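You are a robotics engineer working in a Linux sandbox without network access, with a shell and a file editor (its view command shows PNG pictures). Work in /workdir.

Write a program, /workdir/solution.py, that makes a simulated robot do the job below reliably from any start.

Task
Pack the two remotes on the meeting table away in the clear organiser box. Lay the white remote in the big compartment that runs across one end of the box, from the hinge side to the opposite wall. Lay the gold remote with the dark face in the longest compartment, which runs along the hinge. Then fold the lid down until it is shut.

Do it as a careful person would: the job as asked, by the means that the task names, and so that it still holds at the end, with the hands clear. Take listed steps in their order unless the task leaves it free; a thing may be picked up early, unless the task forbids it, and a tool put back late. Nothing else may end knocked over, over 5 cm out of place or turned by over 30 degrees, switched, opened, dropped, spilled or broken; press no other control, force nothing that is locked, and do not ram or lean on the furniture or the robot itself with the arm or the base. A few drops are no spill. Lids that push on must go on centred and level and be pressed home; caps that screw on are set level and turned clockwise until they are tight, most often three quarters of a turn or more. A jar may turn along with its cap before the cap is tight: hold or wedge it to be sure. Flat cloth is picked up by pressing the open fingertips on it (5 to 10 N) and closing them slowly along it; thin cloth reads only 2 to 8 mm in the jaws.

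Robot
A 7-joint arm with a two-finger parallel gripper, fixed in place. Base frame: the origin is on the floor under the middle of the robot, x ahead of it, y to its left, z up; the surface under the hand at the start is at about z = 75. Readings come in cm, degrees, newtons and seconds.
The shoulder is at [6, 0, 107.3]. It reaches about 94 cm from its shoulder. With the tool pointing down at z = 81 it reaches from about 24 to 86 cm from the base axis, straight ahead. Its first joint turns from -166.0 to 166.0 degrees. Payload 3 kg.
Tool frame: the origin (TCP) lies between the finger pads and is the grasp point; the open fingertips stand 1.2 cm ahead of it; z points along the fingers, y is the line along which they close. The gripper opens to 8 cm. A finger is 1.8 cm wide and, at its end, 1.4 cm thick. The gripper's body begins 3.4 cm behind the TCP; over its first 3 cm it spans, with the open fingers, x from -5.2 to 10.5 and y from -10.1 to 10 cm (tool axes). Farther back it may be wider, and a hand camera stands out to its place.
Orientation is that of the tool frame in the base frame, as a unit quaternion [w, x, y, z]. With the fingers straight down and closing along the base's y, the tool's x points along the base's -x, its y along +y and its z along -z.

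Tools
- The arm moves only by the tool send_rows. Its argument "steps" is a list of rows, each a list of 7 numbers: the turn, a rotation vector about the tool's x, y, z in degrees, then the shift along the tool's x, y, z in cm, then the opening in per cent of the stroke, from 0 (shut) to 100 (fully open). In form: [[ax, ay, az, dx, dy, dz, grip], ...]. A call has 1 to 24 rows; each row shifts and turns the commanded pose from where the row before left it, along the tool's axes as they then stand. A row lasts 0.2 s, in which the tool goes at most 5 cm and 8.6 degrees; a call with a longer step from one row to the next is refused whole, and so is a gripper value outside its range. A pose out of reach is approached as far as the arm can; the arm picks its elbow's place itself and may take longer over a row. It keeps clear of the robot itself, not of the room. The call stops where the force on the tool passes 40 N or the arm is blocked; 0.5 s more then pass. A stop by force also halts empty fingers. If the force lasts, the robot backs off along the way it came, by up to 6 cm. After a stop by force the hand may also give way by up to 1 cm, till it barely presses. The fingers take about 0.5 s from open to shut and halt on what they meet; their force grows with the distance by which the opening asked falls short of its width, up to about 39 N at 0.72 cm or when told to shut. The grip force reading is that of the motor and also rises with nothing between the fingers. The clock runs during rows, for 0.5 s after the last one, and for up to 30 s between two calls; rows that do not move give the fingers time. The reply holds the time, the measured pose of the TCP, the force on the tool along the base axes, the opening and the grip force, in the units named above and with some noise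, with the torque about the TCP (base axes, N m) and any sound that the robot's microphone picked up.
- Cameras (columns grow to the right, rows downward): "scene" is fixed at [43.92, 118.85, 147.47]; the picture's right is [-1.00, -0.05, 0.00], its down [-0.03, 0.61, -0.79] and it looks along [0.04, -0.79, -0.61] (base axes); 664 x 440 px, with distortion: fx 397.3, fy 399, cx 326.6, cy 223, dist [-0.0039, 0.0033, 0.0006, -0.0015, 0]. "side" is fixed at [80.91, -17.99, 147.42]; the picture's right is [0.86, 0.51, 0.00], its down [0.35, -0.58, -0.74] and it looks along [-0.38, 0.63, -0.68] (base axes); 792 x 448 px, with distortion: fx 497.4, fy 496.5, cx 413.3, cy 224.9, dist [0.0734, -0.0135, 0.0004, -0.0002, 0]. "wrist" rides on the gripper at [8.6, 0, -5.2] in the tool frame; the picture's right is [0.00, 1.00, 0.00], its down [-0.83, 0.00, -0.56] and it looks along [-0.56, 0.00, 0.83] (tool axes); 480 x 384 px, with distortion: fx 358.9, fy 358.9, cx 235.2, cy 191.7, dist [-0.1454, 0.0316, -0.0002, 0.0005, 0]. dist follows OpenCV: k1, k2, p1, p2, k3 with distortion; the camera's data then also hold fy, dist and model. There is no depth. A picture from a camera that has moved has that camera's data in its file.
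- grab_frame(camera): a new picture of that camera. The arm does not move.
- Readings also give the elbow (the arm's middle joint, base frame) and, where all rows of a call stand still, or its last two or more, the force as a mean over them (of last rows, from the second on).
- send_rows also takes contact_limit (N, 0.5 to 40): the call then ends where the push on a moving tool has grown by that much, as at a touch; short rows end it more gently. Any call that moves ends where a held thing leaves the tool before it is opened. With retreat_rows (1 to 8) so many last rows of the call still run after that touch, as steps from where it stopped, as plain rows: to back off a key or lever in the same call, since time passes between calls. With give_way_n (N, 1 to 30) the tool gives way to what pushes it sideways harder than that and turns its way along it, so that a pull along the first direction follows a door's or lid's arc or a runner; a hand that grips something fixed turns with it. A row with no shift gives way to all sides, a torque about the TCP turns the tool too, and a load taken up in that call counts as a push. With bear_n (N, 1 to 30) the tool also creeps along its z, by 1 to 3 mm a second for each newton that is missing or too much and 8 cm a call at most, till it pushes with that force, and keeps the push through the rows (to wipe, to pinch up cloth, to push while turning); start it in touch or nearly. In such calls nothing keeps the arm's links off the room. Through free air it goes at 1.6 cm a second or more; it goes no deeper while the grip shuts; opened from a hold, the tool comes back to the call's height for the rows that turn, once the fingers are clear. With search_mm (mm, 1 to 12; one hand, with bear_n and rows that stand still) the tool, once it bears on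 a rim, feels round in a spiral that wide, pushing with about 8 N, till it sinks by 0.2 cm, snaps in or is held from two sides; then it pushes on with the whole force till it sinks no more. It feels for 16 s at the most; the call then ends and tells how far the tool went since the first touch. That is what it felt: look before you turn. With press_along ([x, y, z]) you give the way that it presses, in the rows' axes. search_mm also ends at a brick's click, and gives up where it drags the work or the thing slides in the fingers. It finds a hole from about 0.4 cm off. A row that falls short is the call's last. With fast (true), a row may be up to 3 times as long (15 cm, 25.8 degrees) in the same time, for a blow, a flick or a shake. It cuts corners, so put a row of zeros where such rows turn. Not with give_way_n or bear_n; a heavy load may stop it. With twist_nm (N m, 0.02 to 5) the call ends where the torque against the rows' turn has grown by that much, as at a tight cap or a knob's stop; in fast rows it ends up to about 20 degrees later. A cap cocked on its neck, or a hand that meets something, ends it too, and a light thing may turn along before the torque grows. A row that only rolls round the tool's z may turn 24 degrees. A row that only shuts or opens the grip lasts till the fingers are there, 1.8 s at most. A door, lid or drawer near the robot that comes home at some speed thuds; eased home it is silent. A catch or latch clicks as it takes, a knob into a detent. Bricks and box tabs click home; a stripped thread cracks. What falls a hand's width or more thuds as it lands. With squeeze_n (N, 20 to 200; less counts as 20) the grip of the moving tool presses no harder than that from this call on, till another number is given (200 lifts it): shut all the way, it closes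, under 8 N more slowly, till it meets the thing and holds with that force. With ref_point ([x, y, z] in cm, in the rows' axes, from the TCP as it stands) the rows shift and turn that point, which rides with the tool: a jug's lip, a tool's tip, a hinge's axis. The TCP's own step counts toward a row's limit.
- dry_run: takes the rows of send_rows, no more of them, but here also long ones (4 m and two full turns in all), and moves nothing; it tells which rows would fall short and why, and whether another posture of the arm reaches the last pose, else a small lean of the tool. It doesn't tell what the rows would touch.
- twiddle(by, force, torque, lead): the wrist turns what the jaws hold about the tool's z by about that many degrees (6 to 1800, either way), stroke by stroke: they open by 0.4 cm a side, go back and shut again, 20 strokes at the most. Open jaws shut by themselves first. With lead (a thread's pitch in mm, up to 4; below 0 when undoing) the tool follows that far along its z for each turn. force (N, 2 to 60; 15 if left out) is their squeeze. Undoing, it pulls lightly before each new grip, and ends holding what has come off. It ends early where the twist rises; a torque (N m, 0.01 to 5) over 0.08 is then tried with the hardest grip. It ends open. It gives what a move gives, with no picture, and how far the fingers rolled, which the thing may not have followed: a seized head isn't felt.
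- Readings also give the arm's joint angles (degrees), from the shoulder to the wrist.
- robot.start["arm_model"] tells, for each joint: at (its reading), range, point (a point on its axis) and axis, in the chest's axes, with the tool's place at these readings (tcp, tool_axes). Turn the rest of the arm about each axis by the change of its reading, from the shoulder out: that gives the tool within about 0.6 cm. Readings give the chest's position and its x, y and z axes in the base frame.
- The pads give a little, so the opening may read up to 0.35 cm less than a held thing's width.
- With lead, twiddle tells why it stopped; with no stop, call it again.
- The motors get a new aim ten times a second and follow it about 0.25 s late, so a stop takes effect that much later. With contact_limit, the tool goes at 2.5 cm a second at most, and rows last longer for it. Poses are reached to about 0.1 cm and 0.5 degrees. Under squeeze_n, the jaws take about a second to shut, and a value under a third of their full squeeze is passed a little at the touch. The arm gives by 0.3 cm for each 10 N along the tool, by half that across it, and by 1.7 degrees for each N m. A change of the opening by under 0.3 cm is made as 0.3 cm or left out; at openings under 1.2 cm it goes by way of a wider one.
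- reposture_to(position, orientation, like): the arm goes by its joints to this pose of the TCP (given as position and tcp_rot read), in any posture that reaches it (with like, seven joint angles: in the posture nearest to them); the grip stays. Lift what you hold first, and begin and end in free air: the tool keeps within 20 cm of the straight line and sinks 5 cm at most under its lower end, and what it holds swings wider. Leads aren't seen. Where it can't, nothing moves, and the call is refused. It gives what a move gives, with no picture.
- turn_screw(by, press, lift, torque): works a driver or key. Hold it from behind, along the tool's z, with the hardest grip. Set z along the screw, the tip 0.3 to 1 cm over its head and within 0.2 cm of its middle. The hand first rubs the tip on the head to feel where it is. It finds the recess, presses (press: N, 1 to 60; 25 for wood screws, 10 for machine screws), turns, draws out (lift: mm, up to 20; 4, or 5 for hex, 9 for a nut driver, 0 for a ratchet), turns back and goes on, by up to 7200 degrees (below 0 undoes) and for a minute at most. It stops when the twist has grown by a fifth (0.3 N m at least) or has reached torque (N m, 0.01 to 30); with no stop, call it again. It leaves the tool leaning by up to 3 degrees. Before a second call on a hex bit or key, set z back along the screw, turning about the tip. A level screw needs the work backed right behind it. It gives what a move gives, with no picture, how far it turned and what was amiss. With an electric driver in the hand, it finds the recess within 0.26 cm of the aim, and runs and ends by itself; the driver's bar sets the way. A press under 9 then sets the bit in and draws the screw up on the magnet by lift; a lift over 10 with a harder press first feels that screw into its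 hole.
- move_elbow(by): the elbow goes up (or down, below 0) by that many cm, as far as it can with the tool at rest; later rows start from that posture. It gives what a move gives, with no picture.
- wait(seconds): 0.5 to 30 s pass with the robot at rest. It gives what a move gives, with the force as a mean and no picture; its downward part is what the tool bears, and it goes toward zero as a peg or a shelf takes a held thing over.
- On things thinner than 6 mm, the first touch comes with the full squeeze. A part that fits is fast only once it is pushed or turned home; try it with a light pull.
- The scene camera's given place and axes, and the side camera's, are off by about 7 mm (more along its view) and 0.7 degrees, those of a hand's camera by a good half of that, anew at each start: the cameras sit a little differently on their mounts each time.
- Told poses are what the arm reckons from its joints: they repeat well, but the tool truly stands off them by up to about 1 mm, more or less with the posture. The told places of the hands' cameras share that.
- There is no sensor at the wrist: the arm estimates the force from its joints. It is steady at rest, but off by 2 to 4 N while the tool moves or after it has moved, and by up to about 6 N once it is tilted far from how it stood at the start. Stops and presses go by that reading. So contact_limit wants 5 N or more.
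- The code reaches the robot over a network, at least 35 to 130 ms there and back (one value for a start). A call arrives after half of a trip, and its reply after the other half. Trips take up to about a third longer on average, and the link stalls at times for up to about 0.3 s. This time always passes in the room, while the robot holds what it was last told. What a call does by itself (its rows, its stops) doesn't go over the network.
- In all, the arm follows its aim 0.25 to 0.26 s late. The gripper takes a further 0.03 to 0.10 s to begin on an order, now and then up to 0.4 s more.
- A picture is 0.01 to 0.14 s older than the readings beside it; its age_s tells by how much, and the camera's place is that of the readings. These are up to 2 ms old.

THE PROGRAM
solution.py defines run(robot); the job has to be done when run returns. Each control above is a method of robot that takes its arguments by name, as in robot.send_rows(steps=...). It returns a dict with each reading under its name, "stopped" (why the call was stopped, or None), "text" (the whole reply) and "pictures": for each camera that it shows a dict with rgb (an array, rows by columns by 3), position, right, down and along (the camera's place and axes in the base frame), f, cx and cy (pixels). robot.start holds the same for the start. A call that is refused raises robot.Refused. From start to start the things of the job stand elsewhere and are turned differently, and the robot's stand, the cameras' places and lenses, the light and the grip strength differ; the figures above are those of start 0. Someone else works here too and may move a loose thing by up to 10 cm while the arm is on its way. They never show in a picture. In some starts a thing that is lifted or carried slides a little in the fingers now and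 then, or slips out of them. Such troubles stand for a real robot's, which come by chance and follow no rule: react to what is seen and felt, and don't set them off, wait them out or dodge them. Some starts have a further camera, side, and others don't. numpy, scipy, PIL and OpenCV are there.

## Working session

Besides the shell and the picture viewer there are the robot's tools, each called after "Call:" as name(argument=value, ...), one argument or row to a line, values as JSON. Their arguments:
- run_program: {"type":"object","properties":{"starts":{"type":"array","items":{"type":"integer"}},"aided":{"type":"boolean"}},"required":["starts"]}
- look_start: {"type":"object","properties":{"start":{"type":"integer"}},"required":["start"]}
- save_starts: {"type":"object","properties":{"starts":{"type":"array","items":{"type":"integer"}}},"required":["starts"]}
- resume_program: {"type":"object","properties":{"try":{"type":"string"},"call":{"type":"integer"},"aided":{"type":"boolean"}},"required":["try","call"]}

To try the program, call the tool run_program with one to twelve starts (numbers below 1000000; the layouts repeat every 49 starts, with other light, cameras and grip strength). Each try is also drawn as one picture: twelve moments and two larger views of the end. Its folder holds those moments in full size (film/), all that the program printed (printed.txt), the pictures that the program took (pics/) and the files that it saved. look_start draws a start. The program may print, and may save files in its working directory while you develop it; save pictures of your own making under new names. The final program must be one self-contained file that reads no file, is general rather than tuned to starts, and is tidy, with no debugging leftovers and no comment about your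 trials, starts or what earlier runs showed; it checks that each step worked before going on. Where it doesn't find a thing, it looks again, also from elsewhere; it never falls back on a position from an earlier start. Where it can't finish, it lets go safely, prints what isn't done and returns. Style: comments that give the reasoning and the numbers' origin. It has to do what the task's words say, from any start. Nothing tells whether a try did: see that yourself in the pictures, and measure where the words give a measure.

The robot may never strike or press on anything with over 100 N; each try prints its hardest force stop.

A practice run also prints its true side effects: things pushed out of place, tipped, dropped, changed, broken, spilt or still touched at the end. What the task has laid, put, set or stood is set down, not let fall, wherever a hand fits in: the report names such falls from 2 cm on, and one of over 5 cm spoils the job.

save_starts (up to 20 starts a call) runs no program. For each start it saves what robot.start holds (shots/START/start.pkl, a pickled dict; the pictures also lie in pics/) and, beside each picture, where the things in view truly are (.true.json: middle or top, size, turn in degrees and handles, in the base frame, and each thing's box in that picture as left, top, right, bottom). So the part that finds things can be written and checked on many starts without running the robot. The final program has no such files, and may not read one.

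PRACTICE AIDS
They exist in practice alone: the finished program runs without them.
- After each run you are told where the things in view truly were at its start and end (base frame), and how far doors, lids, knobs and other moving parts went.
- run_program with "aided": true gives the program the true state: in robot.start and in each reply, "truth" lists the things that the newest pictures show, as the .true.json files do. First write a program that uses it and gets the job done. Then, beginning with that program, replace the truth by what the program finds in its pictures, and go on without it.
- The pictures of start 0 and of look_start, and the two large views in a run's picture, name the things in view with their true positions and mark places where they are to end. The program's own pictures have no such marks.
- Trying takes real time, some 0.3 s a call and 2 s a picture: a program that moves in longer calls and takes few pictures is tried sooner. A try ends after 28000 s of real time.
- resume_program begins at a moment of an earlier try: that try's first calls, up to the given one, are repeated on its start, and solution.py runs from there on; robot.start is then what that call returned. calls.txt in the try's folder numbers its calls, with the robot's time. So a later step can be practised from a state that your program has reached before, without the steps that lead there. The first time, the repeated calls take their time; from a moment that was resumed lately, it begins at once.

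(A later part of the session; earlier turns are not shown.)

```bash
cd /workdir; ls; ls dev dev/src; wc -l dev/src/*; cat dev/build.sh; cat dev/tail.py 2>/dev/null || cat dev/src/tail.py
```

```text
dev
pics
runs
shots
solution.py
start0
dev:
base.py
boxes.pkl
build.sh
data.py
e1.py
e2.py
e3.py
e4.py
e5.py
e6.py
e7.py
e8.py
e9.py
ed.py
fix.pkl
g1.npy
kin.py
lay.py
lg.sh
m1.png
m2.png
m3.png
mont.py
opt1.py
opt2.py
ov1.py
pk.py
say.txt
sm.py
src
t1.py
t10.py
t11.py
t12.py
t13.py
t14.py
t15.py
t16.py
t17.py
t18.py
t19.py
t2.py
t20.py
t21.py
t22.py
t23.py
t24.py
t25.py
t26.py
t27.py
t3.py
t4.py
t5.py
t6.py
t7.py
t8.py
t9.py
tab.py
tail.py
util.py
vis.py
w0.npy
x1.py
x2.py
x3.py
x4.py
x5.py
x6.py

dev/src:
00_head.py
10_shots.py
20_box.py
30_remotes.py
40_room.py
50_plan.py
60_arm.py
70_job.py
   97 dev/src/00_head.py
  101 dev/src/10_shots.py
  105 dev/src/20_box.py
  133 dev/src/30_remotes.py
  166 dev/src/40_room.py
  255 dev/src/50_plan.py
  135 dev/src/60_arm.py
  498 dev/src/70_job.py
 1490 total
#!/bin/bash
cd /workdir/dev; python3 - "$@" <<'P'
import glob,sys
s='\n\n'.join(open(f).read().rstrip('\n')+'\n' for f in sorted(glob.glob('src/*.py')))
if sys.argv[1:]!=['final']: s+=open('tail.py').read()+''.join(open(f).read() for f in sys.argv[1:])
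compile(s,'s','exec'); open('../solution.py','w').write(s); print(s.count('\n'),'lines')
P


# ---- development wrapper
import pickle, time, traceback, builtins
_run = run
np.set_printoptions(precision=2, suppress=True, linewidth=220)
_log = open('log.txt', 'w')
def log(*a): builtins.print(*a, file=_log, flush=True)
def print(*a): log('>>', *a); builtins.print(*a)
NAMES = ('white office remote', 'gold remote')
class Spy:
    def __init__(s, robot):
        s.r = robot; s.start = robot.start; s.Refused = robot.Refused; s.n = 0; s.last = robot.start; s.T = {}; s.note(robot.start); s.prev = ''
    def note(s, o):
        tr = o.get('truth')
        if tr:
            for t in (tr['things'] if isinstance(tr, dict) and 'things' in tr else tr): s.T[t['name']] = t
    def box(s):
        T = s.T; L = np.array(T["organiser's left compartment"]['top']); K = np.array(T["organiser's long back compartment"]['top'])
        a = T["organiser's left compartment"]['yaw'] + 90; u = np.array([np.cos(np.radians(a)), np.sin(np.radians(a))]); v = np.array([-u[1], u[0]])
        c = (L[:2] - .25 * u - 11.7 * v + K[:2] - 4.75 * u + 5.2 * v + np.array(T['organiser lid']['pivot'][:2]) - 10.35 * u) / 3
        return level(c[0], c[1], 0, a)
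    def __getattr__(s, name):
        def call(**kw):
            try: o = getattr(s.r, name)(**kw)
            except s.Refused as e:
                log('REFUSED', name, e); raise
            s.n += 1; s.note(o)
            who = '<'.join(f.name for f in traceback.extract_stack()[-2:1:-1] if f.name not in ('send', 'run', '<module>', '_run', 'g', 'shot', 'move'))[:50]
            if name == 'grab_frame':
                d = dict(o['pictures'][kw['camera']]); d['reading'] = {k: v for k, v in s.last.items() if k not in ('pictures', 'truth')}; d['truth'] = dict(s.T); d['who'] = who
                pickle.dump(d, open(f"p{s.n:03d}_{kw['camera']}.pkl", 'wb'))
                log(f"#{s.n} pic {kw['camera']} {who}")
            elif name == 'dry_run':
                if 'every row' not in o['text']: log(f"#{s.n} dry {o['text'][:260]}")
            else:
                s.last = o
                log(f"#{s.n} t{o.get('t')} {name if name != 'send_rows' else ''} {who} n{len(kw.get('steps', []))} p{o['position']} F{o['ft_force']} w{o['grip_width']} q{np.round(o['joint angles']).astype(int).tolist()} {(o['stopped'] or '')[:70]}", o.get('heard') or '', list(o.get('pictures') or []) if s.n < 6 else '')
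                if s.T:
                    try:
                        B = s.box(); L = s.T.get('organiser lid', {})
                        line = f"     lid {L.get('now')} box {B.p[:2].round(1)} {B.yaw:.0f}" + ''.join(f" | {B.local(s.T[k]['centre']).round(1)} {wrap(s.T[k].get('yaw') + 90 - B.yaw):.0f} {s.T[k].get('tilt')}" for k in NAMES if k in s.T)
                    except KeyError as e: line = f'     no {e}'
                    if line != s.prev: log(line)
                    s.prev = line
            return o
        return call
def _wrap(name):
    f = getattr(Job, name)
    def g(self, *a, **k):
        t = time.time(); r = f(self, *a, **k)
        log(f'== {name} box {self.room.box.p[:2]} {self.room.box.yaw:.2f} fix {self.fix} {time.time() - t:.1f}s', r if name == 'refit_box' else '')
        return r
    setattr(Job, name, g)
for _n in ('survey', 'refit_box'): _wrap(_n)
def run(robot):
    _run(Spy(robot))
```

```bash
cd /workdir/dev/src; cat 00_head* 10_shots* 20_box*
```

```text
"""Pack two remotes into the clear organiser box and fold its lid shut.

Lengths are in cm and angles in degrees.  The box frame has its origin on the
floor under the middle of the box, u from the front wall to the hinge, v along
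the hinge towards the big compartment, and z as in the base frame.
"""
import contextlib
import itertools
from collections import namedtuple

import cv2
import numpy as np
from scipy.ndimage import minimum_filter1d
from scipy.optimize import differential_evolution, least_squares
from scipy.spatial.transform import Rotation

UP = np.array([0.0, 0.0, 1.0])
TABLE = 75.0
SHOULDER = np.array([6.0, 0.0, 107.3])


class GiveUp(Exception):
    """The job cannot be carried on safely."""


class Mishap(Exception):
    """A step went wrong in a way that a new look and a new plan may mend."""


def unit(v):
    return np.asarray(v, float) / np.linalg.norm(v, axis=-1, keepdims=True)


def turn(vector):
    """Rotation matrix of a rotation vector."""
    return Rotation.from_rotvec(vector, degrees=True).as_matrix()


def tilted(yaw, pitch, roll):
    angles = np.stack(np.broadcast_arrays(yaw, pitch, roll), -1)
    return Rotation.from_euler("ZYX", angles, degrees=True).as_matrix()


def turn_between(a, b):
    """Rotation vector that takes the axes a to the axes b, in a's axes."""
    return Rotation.from_matrix(a.T @ b).as_rotvec(degrees=True)


def wrap(angle, span=360):
    return (angle + span / 2) % span - span / 2


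def bearing(v):
    return np.degrees(np.arctan2(v[1], v[0]))


class Pose(namedtuple("Pose", "p R")):
    """A frame, or a stack of frames: the origin p and the axes as the columns of R."""

    def __call__(self, points):
        origin = self.p[:, None] if self.p.ndim > 1 else self.p
        return origin + np.asarray(points, float) @ np.swapaxes(self.R, -1, -2)

    def __matmul__(self, other):
        return Pose(self.p + (self.R @ other.p[..., None])[..., 0], self.R @ other.R)

    def local(self, points):
        return (np.asarray(points, float) - self.p) @ self.R

    def inverse(self):
        return Pose(-self.p @ self.R, self.R.T)

    def moved(self, shift):
        return Pose(self.p + shift, self.R)

    def only(self, which):
        return Pose(self.p[which], self.R[which])

    def apart(self, other):
        """Distance and angle to another frame."""
        return np.linalg.norm(self.p - other.p), np.linalg.norm(turn_between(self.R, other.R))

    @property
    def yaw(self):
        return bearing(self.R[:, 0])


def stack(poses):
    return Pose(*map(np.array, zip(*poses)))


def level(x, y, z, yaw):
    return Pose(np.array([x, y, z], float), turn(yaw * UP))


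def grid(*axes):
    return np.array(list(itertools.product(*axes)), float)
# ---------------------------------------------------------------- pictures

class Shot:
    """A picture with the camera that took it."""

    def __init__(self, picture):
        self.picture = picture
        self.told = Pose(np.array(picture["position"], float),
                         np.c_[picture["right"], picture["down"], picture["along"]])
        self.eye = self.told
        # Logarithms of the colours, so that contrasts do not depend on the light.
        self.tone = np.log(np.asarray(picture["rgb"], np.float32) + 8)
        self.light = self.tone.mean(axis=2)
        self.blueness = self.tone[..., 2] - self.tone[..., 0]

    def correct(self, fix):
        """Shift (fix[:3]) and turn (fix[3:]) the camera on its mount."""
        self.eye = self.told @ Pose(np.asarray(fix[:3], float), turn(fix[3:]))
        return self

    def pixels(self, points):
        """Where points show in the picture; far outside it for those out of view."""
        pic, q = self.picture, self.eye.local(points)
        x, y = np.moveaxis(q[..., :2] / np.maximum(q[..., 2:], 1e-3), -1, 0)
        k1, k2, p1, p2, k3 = pic.get("dist", np.zeros(5))
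        r2 = x * x + y * y
        gain = 1 + r2 * (k1 + r2 * (k2 + r2 * k3))
        col = pic["f"] * (x * gain + 2 * p1 * x * y + p2 * (r2 + 2 * x * x))
        row = pic.get("fy", pic["f"]) * (y * gain + 2 * p2 * x * y + p1 * (r2 + 2 * y * y))
        at = np.stack([col + pic["cx"], row + pic["cy"]], -1)
        return np.where((r2 < 1.6)[..., None], at, -1e3)  # beyond, the lens model folds back

    def soft_light(self, place, size):
        """The light without details finer than size at that place, which sampling would garble."""
        sigma = size * self.picture["f"] / max(np.linalg.norm(place - self.eye.p), 5)
        return cv2.GaussianBlur(self.light, (0, 0), sigma)

    def sample(self, image, points):
        """Values of image at a 2-D array of points, NaN out of view."""
        return pick(image, self.pixels(points))


def pick(image, pixels):
    return cv2.remap(image, pixels.astype(np.float32), None, cv2.INTER_LINEAR,
                     borderValue=(np.nan,) * 4)


def sheet(xs, ys, z=0.0):
    """A level array of points."""
    return np.stack(np.meshgrid(xs, ys, [z], indexing="ij"), -1)[:, :, 0]


def smooth(image, sigma):
    """Gaussian blur that passes over NaN."""
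    known = np.isfinite(image).astype(np.float32)
    total = cv2.GaussianBlur(np.nan_to_num(image), (0, 0), sigma)
    return total / np.maximum(cv2.GaussianBlur(known, (0, 0), sigma), 1e-3)


def outside(points, half, corner):
    """Signed distance of points from a rounded rectangle about the origin."""
    x, y = (np.abs(points[..., i]) - half[i] + corner for i in (0, 1))
    return beyond(x, y) - corner


def beyond(x, y):
    """Signed distance from the corner x < 0, y < 0."""
    return np.sqrt(np.maximum(x, 0) ** 2 + np.maximum(y, 0) ** 2) + np.minimum(np.maximum(x, y), 0)


def scan(area, maps, stencil, size, yaws):
    """Best score, and the yaw that gives it, of a stencil at each point of area.

    stencil(points) gives a weight array for each map; size is its radius.
    """
    step = area[1, 0, 0] - area[0, 0, 0]
    span = np.arange(-int(size / step), int(size / step) + 1) * step
    maps = [np.nan_to_num(m).astype(np.float32) for m in maps]
    best, best_yaw = np.full(area.shape[:2], -np.inf), np.zeros(area.shape[:2])
    for yaw in yaws:
        weights = stencil(level(0, 0, 0, yaw).local(sheet(span, span)))
        score = sum(cv2.filter2D(m, -1, w.astype(np.float32), borderType=cv2.BORDER_CONSTANT)
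                    for m, w in zip(maps, weights))
        best_yaw[score > best] = yaw
        best = np.maximum(best, score)
    return best, best_yaw


def peaks(area, score, yaw, count, apart):
    """The best places of a scan, as (score, pose)."""
    found, score = [], score.copy()
    for _ in range(count):
        at = np.unravel_index(score.argmax(), score.shape)
        if np.isfinite(score[at]):
            found.append((float(score[at]), level(*area[at], yaw[at])))
        score[np.linalg.norm(area - area[at], axis=-1) < apart] = -np.inf
    return found


def share(mask):
    return mask / mask.sum()
# ---------------------------------------------------------------- the box

# The box's measures, taken from calibrated pictures of it.
RIM = 80.44
FLOOR = 75.2
BOX_MIDDLE, BOX_HALF = np.array([0.25, 0, 0]), (9.45, 16.85)
DIVIDERS = [((-0.23, -16.3), (-0.23, 6.2)), ((-8.7, 6.52), (9.1, 6.52)),
            ((-8.7, -8.29), (-0.5, -8.29)), ((-8.7, -0.37), (-0.5, -0.37))]
RINGS = list(itertools.product((-6.01, 6.53), (-13.38, 13.43)))  # moulded in the floor
RING_RADIUS, RING_TOP = 1.36, 75.34


def off_dividers(points):
    return np.min([outside(points[..., :2] - np.add(a, b) / 2, np.subtract(b, a) / 2, 0)
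                   for a, b in DIVIDERS], axis=0)


def box_stencil(points):
    """Bright thin lines along rim and dividers; greyer inside than the wood around."""
    rim = outside(points - BOX_MIDDLE, BOX_HALF, 2)
    lines = sum(share(np.exp(-(d / 0.3) ** 2)) - share(np.exp(-(d / 0.9) ** 2))
                for d in (rim, off_dividers(points)))
    return lines, share(rim < -1) - share((rim > 1) & (rim < 4) & (points[..., 0] < 6))


def spot_box(shot, near=None):
    """Likely poses of the box in one picture, to about 1 cm, as (score, pose)."""
    if near is None:
        xs, ys, yaws = np.arange(-15, 105, 0.3), np.arange(-95, 95, 0.3), np.arange(-135, 135, 2.5)
    else:
        xs, ys = near.p[:2, None] + np.arange(-33, 33, 0.3)
        yaws = near.yaw + np.arange(-40, 41, 2.0)
    area = sheet(xs, ys, RIM)
    blue, grey = shot.sample(shot.tone[..., 2].copy(), area), shot.sample(shot.blueness, area)
    lines = np.tanh((blue - smooth(blue, 2.5)) / 0.04)
    grey = np.tanh((grey - np.nanmedian(grey)) / 0.2) * 0.3
    score, yaw = scan(area, [lines, grey], box_stencil, 23, yaws)
    return [(s, Pose(p.p * [1, 1, 0], p.R)) for s, p in peaks(area, score, yaw, 3, 4)]


def box_marks():
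    """Points on the box's thin bright lines, and each line's direction there."""
    points, ways = [], []
    for a, b in DIVIDERS:
        line = np.linspace([*a, RIM], [*b, RIM], int(np.linalg.norm(np.subtract(a, b)) * 2))
        points += list(line)
        ways += [unit(line[1] - line[0])] * len(line)
    for middle, angle in itertools.product(RINGS, range(0, 360, 18)):
        spoke = level(*middle, RING_TOP, angle)
        points.append(spoke([RING_RADIUS, 0, 0]))
        ways.append(spoke.R[:, 1])
    return np.array(points), np.array(ways)


def profiles(shot, image, points, ways, offsets):
    """Cuts through image across lines: pixels, unit normals and values at offsets."""
    at = shot.pixels(points)
    along = shot.pixels(points + 0.05 * ways) - at
    along /= np.linalg.norm(along, axis=1, keepdims=True) + 1e-9
    normal = along[:, ::-1] * [1, -1]
    cut = at[:, None] + offsets[:, None] * normal[:, None]
    return at, normal, np.mean([pick(image, cut + k * along[:, None]) for k in (-1, 0, 1)], axis=0)


def ridges(shot, points, ways, reach):
    """The bright line within reach pixels of each point: found?, its pixel, its normal."""
    offsets = np.arange(-reach - 2.5, reach + 2.51, 0.25)
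    at, normal, cut = profiles(shot, cv2.GaussianBlur(shot.tone[..., 2], (0, 0), 0.7), points, ways, offsets)
    left, middle, right = cut[:, :-20], cut[:, 10:-10], cut[:, 20:]
    # A line is brighter than both its sides, which the edge of a lamp's reflection is not.
    height = np.nan_to_num(middle - np.maximum(left, right))
    best = np.where(height > 0.02, middle - (left + right) / 2, 0).argmax(axis=1)
    found = height[np.arange(len(at)), best] > 0.03
    return found, at + offsets[10 + best, None] * normal, normal


def fit_box(shots, box, fix, calibrate=False):
    """Fit the box's lines to hand-camera pictures: pose, camera fix, share of lines met.

    With calibrate, and pictures from several sides, the camera's seat on its mount
    (off by about 0.4 cm and 0.4 degrees) is fitted too.  The pictures can hardly tell a turn
    of the box from a swing of the camera round it, so the seat is drawn towards the told one.
    """
    points, ways = box_marks()

    def unpack(x):
        return level(x[0], x[1], 0, x[2]), x[3:] if calibrate else fix

    def misfit(x):
        pose, mount = unpack(x)
        return np.concatenate([((shot.correct(mount).pixels(pose(points)) - at) * normal).sum(axis=1)[found]
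                               for shot, (found, at, normal) in zip(shots, seen)])

    def cost(x):
        errors = misfit(x)  # levelled off, so that lines taken for others do not pull
        return np.r_[errors / np.hypot(1, errors / (reach / 3)), 4 * x[3:]]

    x = np.r_[box.p[:2], box.yaw, fix if calibrate else []]
    for reach in (12, 8, 5, 3, 2):
        box, mount = unpack(x)
        seen = [ridges(shot.correct(mount), box(points), ways @ box.R.T, reach) for shot in shots]
        if sum(found.sum() for found, _, _ in seen) < 20:
            return box, fix, 0.0
        x = least_squares(cost, x).x
    return (*unpack(x), (np.abs(misfit(x)) < 0.8).sum() / len(points) / len(shots))
```

```bash
cd /workdir/dev/src; cat 30_remotes* 40_room*
```

```text
# ---------------------------------------------------------------- the remotes

# A remote's frame lies in the middle of its face: x towards the display, z out of the face.
# face lists what is printed on it, measured in averaged close views, as
# (log brightness against the table, xs, ys, half length, half width, corner radius).
# keys is the stretch of x that carries keys, which no finger may press.
Remote = namedtuple("Remote", "name length width keys face")
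THICK = 1.8
WHITE = Remote("white", 15.0, 4.9, (-4.4, 2.0), [
    (0.6, [0], [0], 7.5, 2.45, 0.8),
    (0.3, [-6.5], [0], 0.33, 1.5, 0.1),
    (-0.2, [-5.33], [1.33], 0.32, 0.32, 0),
    (0.4, [-4.0, -2.9, -1.8], [-1.27, 0, 1.27], 0.4, 0.6, 0.35),
    (0.4, [-0.5], [-0.88, 0.88], 0.42, 0.85, 0.4),
    (0.4, [1.15], [-1.5, 1.5], 0.68, 0.55, 0.5),
    (0.35, [1.15], [0], 0.78, 0.78, 0.78),
    (0.3, [4.55], [0], 1.85, 1.48, 0)])
GOLD = Remote("gold", 13.7, 4.7, (-3.8, 1.3), [
    (0.4, [0], [0], 6.85, 2.33, 0.7),
    (-0.5, [0], [0], 6.35, 1.92, 0.4),
    (-0.1, [-5.28], [0], 0.2, 1.08, 0.1),
    (0.1, [-3.41], [-0.9, 0.9], 0.34, 0.67, 0.3),
    (0.1, [-2.26, -1.31, -0.35], [-1.16, 0, 1.16], 0.3, 0.45, 0.28),
    (0.1, [0.82], [-1.16, 0, 1.16], 0.43, 0.48, 0.4),
    (-0.3, [3.83], [0], 1.77, 1.56, 0)])
# The label on the lid is found in the same way as a remote's face.
LABEL = Remote("label", 10.7, 1.2, None, [
    (0.35, [0], [0], 5.35, 0.6, 0),
    (-0.2, [-0.05], [0], 1.9, 0.38, 0),
    (0.05, [-4.05], [0], 0.85, 0.22, 0)])
LABEL_SHUT = level(-8.0, 1.2, 81.6, 90)


def outline(remote, points):
    return outside(points, (remote.length / 2, remote.width / 2), 0.6)


def draw(remote, points, step):
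    image = np.zeros(points.shape[:2], np.float32)
    for tone, xs, ys, *half, corner in remote.face:
        for middle in grid(xs, ys, [0]):
            cover = np.clip(0.5 - outside(points - middle, half, corner) / step, 0, 1)
            image += cover * (tone - image)
    return image


def relief(image, step, grain):
    """Details from grain to 0.6 cm, clipped so that glare counts no more than print."""
    detail = np.tanh((smooth(image, grain / step) - smooth(image, 0.6 / step)) / 0.12)
    return np.where(np.isfinite(image), detail, np.nan)


def spot_remote(shot, remote, area, count):
    """Likely poses of a remote lying flat in the level area, as (likeness, pose)."""
    step = area[1, 0, 0] - area[0, 0, 0]

    def stencil(points):
        edge = outline(remote, points)
        look = relief(draw(remote, points, step), step, 0.15) * (edge < 0.6)
        return look / np.abs(look).sum(), share(edge < -0.5) - share((edge > 0.5) & (edge < 2))

    grey = shot.sample(shot.blueness, area)
    maps = [relief(shot.sample(shot.light, area), step, 0.15),
            np.tanh((grey - np.nanmedian(grey)) / 0.2) * 0.3]
    score, yaw = scan(area, maps, stencil, 10, range(0, 360, 5))
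    fits = [fit_remote([shot], remote, end, FLAT, (0.3, 0.15))
            for _, pose in peaks(area, score, yaw, count, 3)
            for end in (pose, pose @ level(0, 0, 0, 180))]
    return sorted(fits, key=lambda fit: -fit[0])


# The ways a remote can be off, as shifts along and turns about its own x, y, z.
FLAT = [0, 1, 5]
GRIPPED = [0, 2, 4]
FREE = [0, 1, 2, 3, 4, 5]


def fit_remote(shots, remote, pose, free, grains=(0.3, 0.1), model=None):
    """Shift the face onto the pictures, coarse to fine: likeness (up to 1) and pose.

    The face is drawn, or else its keys are cut from model, a picture and the remote's pose
    in it; the shine on the bevels around them changes too much to be compared.
    """
    if model:
        step = 0.06
        points = sheet(np.arange(remote.keys[0] - 0.3, remote.keys[1] + 0.3, step), np.arange(-1.8, 1.8, step))
        drawing = model[0].sample(model[0].soft_light(model[1].p, 0.04), model[1](points))
        mask = np.isfinite(drawing)
    else:
        step = 0.1
        points = sheet(np.arange(-9, 9, step), np.arange(-4, 4, step))
        drawing, mask = draw(remote, points, step), outline(remote, points) < 0.4

    def placed(x):
        change = np.zeros(6)
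        change[free] = x - 10  # kept off zero, so that the derivatives' relative steps are even
        return pose @ Pose(change[:3], turn(change[3:] * 8))

    def misfit(x):
        face = placed(x)(points)
        seen = np.concatenate([relief(shot.sample(light, face), step, grain)[mask]
                               for shot, light in zip(shots, lights)])
        known = np.isfinite(seen)
        a, b = np.nan_to_num(seen), look * known
        return a / (np.linalg.norm(a) + 1e-6) - b / (np.linalg.norm(b) + 1e-6), known.mean()

    x, lights = np.full(len(free), 10.0), [shot.soft_light(pose.p, 0.04) for shot in shots]
    for grain in grains:
        look = np.tile(relief(drawing, step, grain)[mask], len(shots))
        x = least_squares(lambda x: misfit(x)[0], x, diff_step=0.003, max_nfev=12, ftol=1e-3,
                          bounds=(5, 15)).x
    error, shown = misfit(x)
    return (1 - error @ error / 2) * min(1, shown / 0.5), placed(x)


class Wood:
    """A map of where some picture shows bare table around the box."""

    def __init__(self, shots, box):
        self.box, span = box, np.arange(-60, 60, 0.5)
        area, bare = box(sheet(span, span, TABLE)), np.zeros((len(span),) * 2, bool)
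        for shot in shots:
            tone = shot.sample(cv2.GaussianBlur(shot.tone, (0, 0), 1), area)
            if np.isfinite(tone[80:, 60:200]).any():
                tone -= np.nanmedian(tone[80:, 60:200], axis=(0, 1))  # mostly wood, by the box and behind it
                light = tone.mean(axis=2, keepdims=True)  # shadows change this, but not the hue
                bare |= (np.abs(tone - light).max(axis=2) < 0.08) & (np.abs(light[..., 0]) < 0.5)
        self.bare = cv2.erode(bare.astype(np.uint8), np.ones((5, 5), np.uint8)) > 0

    def doubt(self, points):
        """The share of points that are not known to have 1 cm of bare table around them."""
        u, v = np.clip(self.box.local(points)[..., :2] * 2 + 120, 0, 239).astype(int).reshape(-1, 2).T
        return 1 - self.bare[u, v].mean()
# ---------------------------------------------------------------- clearances

HINGE = np.array([10.35, 0, 80.3])
LIP, LIP_V = 20.4, 3.6  # the lips beside the latch: how far from the hinge, and where along v
FACE = TABLE + THICK
STANDING = 86.0  # the hinge's friction holds the lid only from about 84 to 89 degrees
DOWN = np.diag([1.0, -1.0, -1.0])  # tool pointing down, the camera towards +x
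# Middle and half sizes of each remote's compartment, and the direction of its length.
BAYS = {"white": (np.array([0.25, 11.58, 0]), (9.25, 5.0), 0),
        "gold": (np.array([4.68, -5.1, 0]), (4.8, 11.5), 90)}


def lid_frame(box, angle):
    """On the hinge, x from the lid's front edge to the hinge, z out of its top."""
    return box @ Pose(HINGE, turn([0, angle, 0]))


def loop(x0, x1, y0, y1, z, step):
    """Points round a level rectangle."""
    xs, ys = (np.linspace(a, b, int(np.ceil(abs(b - a) / step)) + 1) for a, b in ((x0, x1), (y0, y1)))
    return np.r_[grid(xs, [y0, y1], [z]), grid([x0, x1], ys[1:-1], [z]).reshape(-1, 3)]


# The gripper's housing, a box on it and the camera, as cuts across the tool's z:
# (x from, x to, half width, distance behind the TCP), measured in pictures and by touch.
HOUSING = np.concatenate([loop(x0, x1, -y, y, -back, 1.0) for x0, x1, y, back in [
    (-1.8, 1.8, 9.2, 3.4), (-1.3, 1.3, 10.05, 4.3), (-2.3, 2.3, 9.5, 4.6), (-2.2, 2.2, 10.1, 6),
    (-3.2, 3.2, 8.5, 7), (-2.2, 2.2, 10.1, 9), (-3.2, 3.2, 8, 11), (-5.2, -3, 1.8, 4.5),
    (-5.2, -3, 1.8, 9.3), (3, 6, 1.7, 5), (7.3, 7.3, 1.7, 3.7), (9.7, 9.7, 1.7, 5),
    (11.2, 11.2, 1.7, 7.3)]])


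def finger_points(opening):
    """The fingers, 1.4 thick at the tips, widen outwards to 2.55 at their roots."""
    zs = np.arange(1.2, -3.4, -0.35)
    thick = np.interp(-zs, [-1.2, 0.3, 2.2], [1.4, 1.45, 2.55])
    edges = [grid([-0.9, 0.9], [opening / 2, opening / 2 + t], [z]) for z, t in zip(zs, thick)]
    finger = np.concatenate(edges + [loop(-0.9, 0.9, opening / 2, opening / 2 + 1.4, 1.2, 0.5)])
    return np.r_[finger, finger * [1, -1, 1]]


def remote_points(remote):
    x, y = remote.length / 2, remote.width / 2
    return np.r_[loop(-x, x, -y, y, 0, 0.5), loop(-x, x, -y, y, -THICK, 0.5)]


def wrist(tool):
    """The wrist's middle, 20.7 behind the TCP and 8.8 aside towards the shoulder; and that way."""
    z = tool.R[..., 2]
    back = tool.p - 20.7 * z
    inward = SHOULDER - back
    inward = unit(inward - z * (inward * z).sum(axis=-1, keepdims=True))
    return back + 8.8 * inward, inward


def heading(tool):
    """The hand's roll on the wrist: 0 with the camera towards the robot."""
    inward, x = wrist(tool)[1], tool.R[..., 0]
    sine = (np.cross(x, inward) * tool.R[..., 2]).sum(axis=-1)
    return wrap(np.degrees(np.arctan2(sine, (x * inward).sum(axis=-1))) - 45) + 45


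def aimed(p, z, roll):
    """The tool at p, pointing along z, with the given heading."""
    x = turn(-z * roll) @ wrist(Pose(p, np.c_[z, z, z]))[1]
    return Pose(p, np.c_[x, np.cross(z, x), z])


def stretch(tool):
    return np.linalg.norm(wrist(tool)[0] - SHOULDER, axis=-1)


def overreach(tool):
    """Above 0 where the arm can't take a pose.  By its joint ranges the wrist gets from
    20 to 71.9 from the shoulder, and the heading from -119 to 209."""
    span = stretch(tool)
    return np.max([span - 71.4, 21 - span, (np.abs(heading(tool) - 45) - 155) / 5], axis=0)


def within_reach(tool):
    """The same pose, shifted level towards or away from the shoulder as far as needed."""
    outward = unit((tool.p - SHOULDER) * [1, 1, 0])
    for _ in range(5):
        tool = tool.moved(outward * (np.clip(stretch(tool), 23, 71) - stretch(tool)))
    return tool


def arm_points(tool):
    """Middles of balls of radius 5.5 that cover wrist and forearm, with the elbow up."""
    joint = wrist(tool)[0]
    way = unit(SHOULDER - joint)
    span = np.clip(np.linalg.norm(SHOULDER - joint, axis=-1, keepdims=True), 20, 72)
    cosine = (span ** 2 + 39.3 ** 2 - 32.7 ** 2) / (2 * span * 39.3)  # forearm and upper arm
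    forearm = way * cosine + unit(UP - way * way[:, 2:]) * np.sqrt(np.maximum(1 - cosine ** 2, 0))
    hand = tool([[0, 0, -14], [0, -4, -14], [0, 0, -18], [0, 0, -22]])
    return np.concatenate([hand, joint[:, None] + forearm[:, None] * np.c_[[0, 5, 10, 16, 22]]], axis=1)


def prism(side, z, low, high):
    """Distance from a body that spans low to high in z and whose outline is side away."""
    return beyond(side, np.maximum(z - high, low - z))


class Room:
    """What is known to stand on the table."""

    lid_top = 1.45

    def __init__(self, box, lid):
        self.box, self.lid = box, lid
        self.remotes = {}

    def with_lid(self, lid):
        room = Room(self.box, lid)
        room.remotes = self.remotes
        return room

    def box_gap(self, points):
        q = self.box.local(points)
        side = np.minimum(np.abs(outside(q - BOX_MIDDLE, BOX_HALF, 2)) - 0.25, off_dividers(q) - 0.08)
        return prism(side, q[..., 2], 0, RIM + 0.05)

    def lid_gap(self, points):
        """The lid is a tray; a hand touches its inside 0.9 behind the plane of its edge."""
        q = lid_frame(self.box, self.lid).local(points)
        side = outside(q - [-10.1, 0, 0], (9.75, 17.2), 2)
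        latch = outside(q - [-20.4, 0, 0], (0.8, 2.2), 0)
        return np.min([prism(side, q[..., 2], 0.9, self.lid_top), prism(latch, q[..., 2], -2.2, 1),
                       prism(np.abs(side + 0.15) - 0.15, q[..., 2], 0, 1.45)], axis=0)

    def remote_gap(self, points, but=None):
        gap = np.full(points.shape[:-1], np.inf)
        for remote in (WHITE, GOLD):
            if remote is not but and remote.name in self.remotes:
                q = self.remotes[remote.name].local(points)
                gap = np.minimum(gap, prism(outline(remote, q), q[..., 2], -THICK, 0))
        return gap

    def gap(self, points, but=None):
        lid_gap = self.lid_gap(points) - 0.2  # a touch would topple the lid
        return np.min([self.box_gap(points), lid_gap, self.remote_gap(points, but)], axis=0)

    def clearance(self, tools, opening, remote=None, held=None):
        """Least gap of hand, arm and a held remote for each of a stack of tool poses."""
        hand = tools(np.r_[HOUSING, finger_points(opening)])
        gaps = [self.gap(hand, remote), hand[:, :len(HOUSING), 2] - TABLE,
                self.gap(arm_points(tools), remote) - 5.7]
        if held is not None:
            load = tools(held(remote_points(remote)))
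            gaps += [self.gap(load, remote), load[..., 2] - TABLE + 0.5]
        return np.concatenate(gaps, axis=1).min(axis=1)


class Bay(Room):
    """The room made solid around one compartment and behind the lid, so that a search
    for a pose in it always feels which way is out."""

    lid_top = 40

    def __init__(self, room, remote):
        super().__init__(room.box, room.lid)
        self.middle, self.half, _ = BAYS[remote.name]

    def box_gap(self, points):
        q = self.box.local(points)
        return beyond(-outside(q - self.middle, self.half, 0.5), q[..., 2] - RIM - 0.05)
```

```bash
cd /workdir/dev/src; cat 50_plan*
```

```text
# ---------------------------------------------------------------- plans

SAFE = 0.3  # least gap: the box is known to about 0.15, the tool to 0.1
RELEASE = 0.5  # how much wider than a remote the fingers open inside the box
HIGH = 107.0  # a TCP height that passes over the standing lid, whose latch is at 102
ALOFT = 115.0  # high enough for a move by the joints, which may sag 5 cm
LIFT = 6.5  # takes a remote from the table to 1 above the box's rim
ROOMY = 1.2  # a gap that allows for cut corners in quick moves
FORK_GAP = 5.2  # keeps the upper finger 0.5 over the shut lid while the lower one is under its lip

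Grip = namedtuple("Grip", "tool opening along bite blind lean")
# How the hand takes the lid: the greatest lean, the lip's v, and the camera's side.  The more
# the finger leans the less the lip slides off it, but beyond 55 the housing meets the table.
Hold = namedtuple("Hold", "lean v side")
HOLDS = [Hold(*hold) for hold in itertools.product((54, 48, 42), (LIP_V, -LIP_V), (-1, 1))]


def blend(a, b, t):
    """A pose between two others; the hand rolls the way that its last joint allows."""
    roll = heading(a) + t * (heading(b) - heading(a))
    return aimed(a.p + t * (b.p - a.p), unit(a.R[:, 2] + t * (b.R[:, 2] - a.R[:, 2])), roll)


def fill(poses, step, swing):
    """The way through poses in steps of at most that length and about that turn."""
    way = []
    for a, b in zip(poses, poses[1:]):
        least = max(a.apart(b)[0] / step, abs(heading(b) - heading(a)) / swing, 1)
        for count in np.ceil(least * 1.3 ** np.arange(18)).astype(int):
            part = [blend(a, b, (i + 1) / count) for i in range(count)]
            if max(last.apart(pose)[1] for last, pose in zip([a] + part, part)) < 1.2 * swing:
                break
        way += part
    return way


def plan_escape(room, tool, opening, remote=None, held=None):
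    """A pose with room around it, reached by a short straight move that comes no nearer to anything."""
    now = room.clearance(stack([tool]), opening, remote, held)[0]
    if now >= ROOMY:
        return tool

    def cost(end):
        steps = Pose(np.linspace(tool.p, end.p, 13)[1:], np.tile(tool.R, (12, 1, 1)))
        gaps = room.clearance(steps, opening, remote, held)
        return 10 * max(now - gaps.min(), 0) - min(gaps[-1], ROOMY) + 0.03 * tool.apart(end)[0]

    shifts = grid([-6, -3, -0.6, 0, 3], [-3, 0, 3], [0, 1, 3, 7]) @ room.box.R.T
    return min((within_reach(tool.moved(shift)) for shift in shifts), key=cost)


def plan_route(room, start, end, *hand):
    """The lowest clear way between two poses: straight, by a point before the box, or over it."""
    def at_least(tool, z):
        return within_reach(tool.moved(UP * (z - tool.p[2]))) if tool.p[2] < z - 0.1 else tool

    first, last = plan_escape(room, start, *hand), plan_escape(room, end, *hand)
    least = min(1.0, room.clearance(stack([first, last]), *hand).min() - 0.1)
    for z in (0, max(first.p[2], last.p[2]), 90, 96, HIGH, HIGH + 6):
        a, b = at_least(first, z), at_least(last, z)
        middle = blend(a, b, 0.5)
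        vias = [room.box([u, v, middle.p[2]]) for u, v in ((-10, 12), (-6, -4), (-18, 0), (-8, 27), (-20, 22))]
        vias.sort(key=lambda p: np.linalg.norm(p - middle.p))
        for via in [[]] + [[aimed(p, middle.R[:, 2], heading(middle))] for p in vias]:
            steps = stack(fill([first, a, *via, b, last], 0.7, 4))
            if (overreach(steps).max() < max(overreach(start), 0) + 0.3
                    and room.clearance(steps, *hand).min() >= least):
                way = [start, first, a, *via, b, last, end]
                return [pose for before, pose in zip(way, way[1:]) if pose is not before]
    return None


def plan_grips(room, remote, pose, sure=False):
    """Clear grips across a remote's width that are in reach, the best first.

    A grip near an end leaves the other end free to go into the box first.  Pitching the
    tool gains reach; a slight roll or a shallow bite lifts the hand over the box's rim.
    With sure, only plain deep grips count, and only with room to spare.
    """
    end = remote.length / 2 - 1.25  # the pads just fit between here and the rounded corners
    choices = ([-1, 1], [0, -10, 10, -20, 20], [0], [1.6]) if sure else (
        [-1, -0.75, -0.5, 0, 0.5, 0.75, 1], [0, -10, 10, -20, 20, -28, 28, -35, 35],
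        [0, -3, 3, -6, 6, -9, 9], [1.6, 1.35, 1.15, 0.9, 0.7])
    along, pitch, roll, depth, flip = grid(*choices, [0, 180]).T
    R = tilted(0, pitch, roll) @ tilted(flip, 0, 0) @ DOWN
    tips = (grid([-0.9, 0.9], [-remote.width / 2, remote.width / 2], [1.2]) @ np.swapaxes(R, 1, 2))[..., 2]
    p = np.c_[along * end - 0.6 * R[:, 0, 2], 0 * along, -depth - tips.min(axis=1)]
    bite = depth - remote.width * np.abs(R[:, 2, 1])  # of the higher finger
    tools = pose @ Pose(p, R)
    blind = R[:, 0, 0] * along > 0  # the camera looks at the short end and misses a slide
    cost = (3 * (1.6 - bite) + 1 - np.abs(along) + 0.02 * np.abs(pitch) + 0.03 * np.abs(roll) + 1.5 * blind
            + 0.2 * np.maximum(overreach(tools) + 3, 0) + 0.002 * np.abs(heading(tools) - 45))
    usable = np.flatnonzero((overreach(tools) < -1.5) & ~blind if sure else (overreach(tools) < 0) & (bite > 0.45))
    housing = Pose(p, R).only(usable)(HOUSING)
    usable = usable[beyond(outline(remote, housing), housing[..., 2]).min(axis=1, initial=9) > 0.5]
    found = []
    for play, risk in ((2.0, 0), (1.1, 0.3), (RELEASE + 0.1, 1.0))[:1 if sure else 3]:
        if usable.size:
            clear = room.clearance(tools.only(usable), remote.width + play, remote) >= (1.0 if sure else 0.25)
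            found += [(cost[i] + risk, Grip(tools.only(i), remote.width + play, along[i], bite[i], blind[i],
                                            pitch[i] * np.sign(along[i]))) for i in usable[clear]]
            usable = usable[~clear]
    return [grip for _, grip in sorted(found, key=lambda entry: entry[0])]


def plan_presses(room, remote, pose):
    """Tool poses with the shut fingertips on a remote's display or logo, clear of its keys,
    and for each a cost: flat tips hold the remote best against turning."""
    end, yaw, pitch, roll = grid([-1, 1], range(0, 360, 15), range(-40, 41, 10), range(-30, 31, 10)).T
    R = tilted(yaw, pitch, roll) @ DOWN
    hand = np.r_[finger_points(0), HOUSING] @ np.swapaxes(R, 1, 2)
    low = hand[..., 2:].min(axis=1, keepdims=True)
    touching = hand[..., 2:] < low + 0.05
    p = np.outer(end, [remote.length / 2 - 1.3, 0, 0]) - (hand * touching).sum(axis=1) / touching.sum(axis=1)
    hand += p[:, None]
    first, last = remote.keys
    keys = outside(hand - [(first + last) / 2, 0, 0], ((last - first) / 2, remote.width / 2), 0)
    tools = pose @ Pose(p, R)
    usable = np.flatnonzero((beyond(keys, hand[..., 2] - 0.1).min(axis=1) > 0.5) & (overreach(tools) < 0))
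    usable = usable[room.clearance(tools.only(usable), 0, remote) > SAFE]
    return tools.only(usable), (0.03 * np.abs(pitch) + 0.06 * np.abs(roll))[usable]


def plan_slide(room, goal, remote, pose, wood):
    """A press and a short straight drag over bare table that bring a remote to where it
    has a sure grip in the room goal."""
    presses, cost = plan_presses(room, remote, pose)
    body = pose(remote_points(remote))
    least = min(room.gap(body, remote).min() - 0.1, 1.0)
    options = []
    for shift in grid(range(-26, 27, 2), range(-26, 27, 2), [0]):
        length = np.linalg.norm(shift)
        swept = body + np.linspace(0, 1, int(length / 1.5) + 2)[:, None, None] * shift
        if 0 < length < 27 and room.gap(swept, remote).min() > least:
            new = swept[outline(remote, pose.local(swept)) > 2]
            options.append((length + (150 * wood.doubt(new) if new.size else 0), length, shift))
    for _, length, shift in sorted(options, key=lambda option: option[0]):
        if not plan_grips(goal, remote, pose.moved(shift), sure=True):
            continue
        # Pulled by its leading end a remote follows; pushed, it may swing round.
        rank = cost - unit((presses.p - pose.p) * [1, 1, 0]) @ shift / length
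        usable = np.argsort(rank)
        for part in np.linspace(1, 0, int(length / 2) + 2):
            tools = presses.only(usable).moved(part * shift)
            if usable.size:
                usable = usable[(overreach(tools) < 0) & (room.clearance(tools, 0, remote) > SAFE)]
        for i in usable[:4]:
            yield presses.only(i), shift


def plan_staging(room, remote, ending, wood):
    """The tool poses ending, given in the frame of the remote as they leave it, so placed that it
    lies on bare table near its compartment and has a sure grip while the lid stands."""
    u, v, yaw = grid(range(-24, 13, 3), range(-24, 43, 3), range(0, 360, 30)).T
    places = room.box @ Pose(np.c_[u, v, 0 * u + FACE], tilted(yaw, 0, 0))
    trail = 1 + 0.5 * (len(ending) > 1)  # one that is turned over trails along the table
    bodies = places(remote_points(remote) * [trail, 1, 1])
    apart = np.minimum(room.gap(bodies, remote), outside(room.box.local(bodies) - BOX_MIDDLE, BOX_HALF, 2))
    reach = np.max([overreach(places @ tool) for tool in ending], axis=0)
    cost = np.linalg.norm(np.c_[u, v] - BAYS[remote.name][0][:2], axis=1)
    for i in sorted(np.flatnonzero((reach < -2) & (apart.min(axis=1) > 2)),
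                    key=lambda i: cost[i] + 150 * wood.doubt(bodies[i])):
        tools = [places.only(i) @ tool for tool in ending]
        if (room.clearance(stack(tools), remote.width + 2, remote).min() > SAFE
                and plan_grips(room.with_lid(STANDING), remote, places.only(i), sure=True)):
            yield tools


def plan_flip(remote, held):
    """Tool poses that turn a remote end over end, in the frame of the remote as they leave it.

    It hangs just past upright, its free end on the table.  The hand sinks and draws away a third
    faster than it tips, so that it trails, cannot jam, and turns between the pads until it lies.
    The hand straightens meanwhile, to keep the camera off the table.
    """
    down_it = held.R[:, 0] * np.sign(held.R[0, 0])
    length = held.p @ down_it + remote.length / 2
    tip = np.radians(np.linspace(6, 84, 14))
    height = np.maximum(length * np.cos(tip), 1.7)  # the fingertips reach 1.35 under the TCP
    lean = np.minimum(96 - np.degrees(np.arcsin(down_it[2])), np.interp(height, [1.7, 10.5], [10, 76]))
    x = length * (1 - 1.3 * (1 - np.sin(tip))) - remote.length / 2
    return [Pose(np.array([x, 0, z - THICK]), tilted(0, lean, 0) @ DOWN) for x, z, lean in zip(x, height, lean)]


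def settled(held):
    """A remote's pose in the tool's frame once the pads have squared and centred it."""
    x, y = unit(held.R[:, 0] * [1, 0, 1]), np.array([0, np.sign(held.R[1, 1]), 0])
    return Pose(held.p * [1, 0, 1], np.c_[x, y, np.cross(x, y)])


def fall(pose):
    """How far a remote's middle sinks from this pose until it lies on the box's floor."""
    return pose.p[..., 2] - (pose.R[..., 2, 2] + 1) * THICK / 2 - FLOOR


def plan_layings(room, remote, held):
    """Tool poses that lay a held remote into its compartment, the lowest first.

    The fingers' roots barely fit between the walls, and the hand is too wide to stand
    upright beside the lid.  So the remote goes in aslant, its free end on the floor.
    """
    bay, body = Bay(room, remote), remote_points(remote)
    direction = BAYS[remote.name][2]
    slack = bay.half - np.roll([remote.length / 2 + 1.2, remote.width / 2], direction // 90)

    def judge(x, way):
        u, v, yaw, slope, roll = x
        R = tilted(direction + way + yaw, slope, roll)
        z = FLOOR + 0.1 - (body @ np.swapaxes(R, 1, 2))[..., 2].min(axis=1)
        laid = room.box @ Pose(bay.middle + np.c_[u, v, z], R)
        tools = laid @ held.inverse()
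        gap = np.minimum(bay.clearance(tools, remote.width + RELEASE), bay.gap(laid(body)).min(axis=1) - 0.3)
        return fall(laid), np.maximum(SAFE - gap, overreach(tools) + 0.5), tools

    def cost(x, way):
        height, lack, _ = judge(x, way)
        return height + 0.02 * np.abs(x[2]) + 0.02 * np.abs(x[4]) + 20 * np.maximum(lack, 0)

    found = []
    for way in (0, 180):
        x = differential_evolution(cost, [(-s, s) for s in slack] + [(-12, 12), (-36, 36), (-38, 38)], (way,),
                                   maxiter=80, tol=0.005, seed=0, polish=False, vectorized=True,
                                   updating="deferred").x
        height, lack, tools = judge(x[:, None], way)
        if lack[0] < 0.03 and height[0] < 4.3:
            found.append((height[0], Pose(tools.p[0], tools.R[0])))
    return sorted(found, key=lambda laying: laying[0])


def fork(box, angle, hold, deep, back=0.0):
    """The tool with the lid's front edge between its open fingers and a lip on the lower one.

    The lip is a ledge 0.5 wide on the lid's wall.  With deep 0 the fingertip just reaches that
    wall; more goes further in along the fingers.  back takes the lower finger off the lip.
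    """
    R = box.R @ tilted(0, -min(hold.lean, 96 - angle), 0) @ tilted(90 * hold.side, 0, 0) @ DOWN
    lip = lid_frame(box, angle)([-LIP, hold.v, 0.15])
    return Pose(lip + R @ [0, (FORK_GAP / 2 - back) * hold.side, deep - 0.62], R)


def plan_swing(box, hold, down):
    """The way from above the standing lid to before the shut one, or the reverse.

    The lid clings to the pad and the box slides very easily, so the finger keeps to the lip's
    circle.  Going down it starts deep, for the upper finger to tip the lid by its top face.
    Going up it keeps off the lid's wall, which would tip the box, and allows for the 0.4 by
    which the empty box creeps; it leaves along the fingers, so as not to drag the lid.
    """
    angles = np.r_[-3, 0, 2, 5, np.linspace(8, STANDING + (-1.5 if down else 0.7), 14)]
    depths = np.interp(angles, *(([2, 8, 50, 73], [0.05, 0.6, 0.6, 1.6]) if down else ([45, 72], [0, -0.18])))
    arc = [fork(box, angle, hold, deep) for angle, deep in zip(angles, depths)]
    way = [arc[0].moved(box.R @ [-3, 0, 1.5]), arc[0].moved(box.R @ [-1.5, 0, 0]), *arc]
    if down:
        return [fork(box, STANDING, hold, deep, back=1.8) for deep in (-5, depths[-1])] + way[::-1]
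    return way + [fork(box, angles[-1], hold, deep) for deep in (-1.5, -5)]
```

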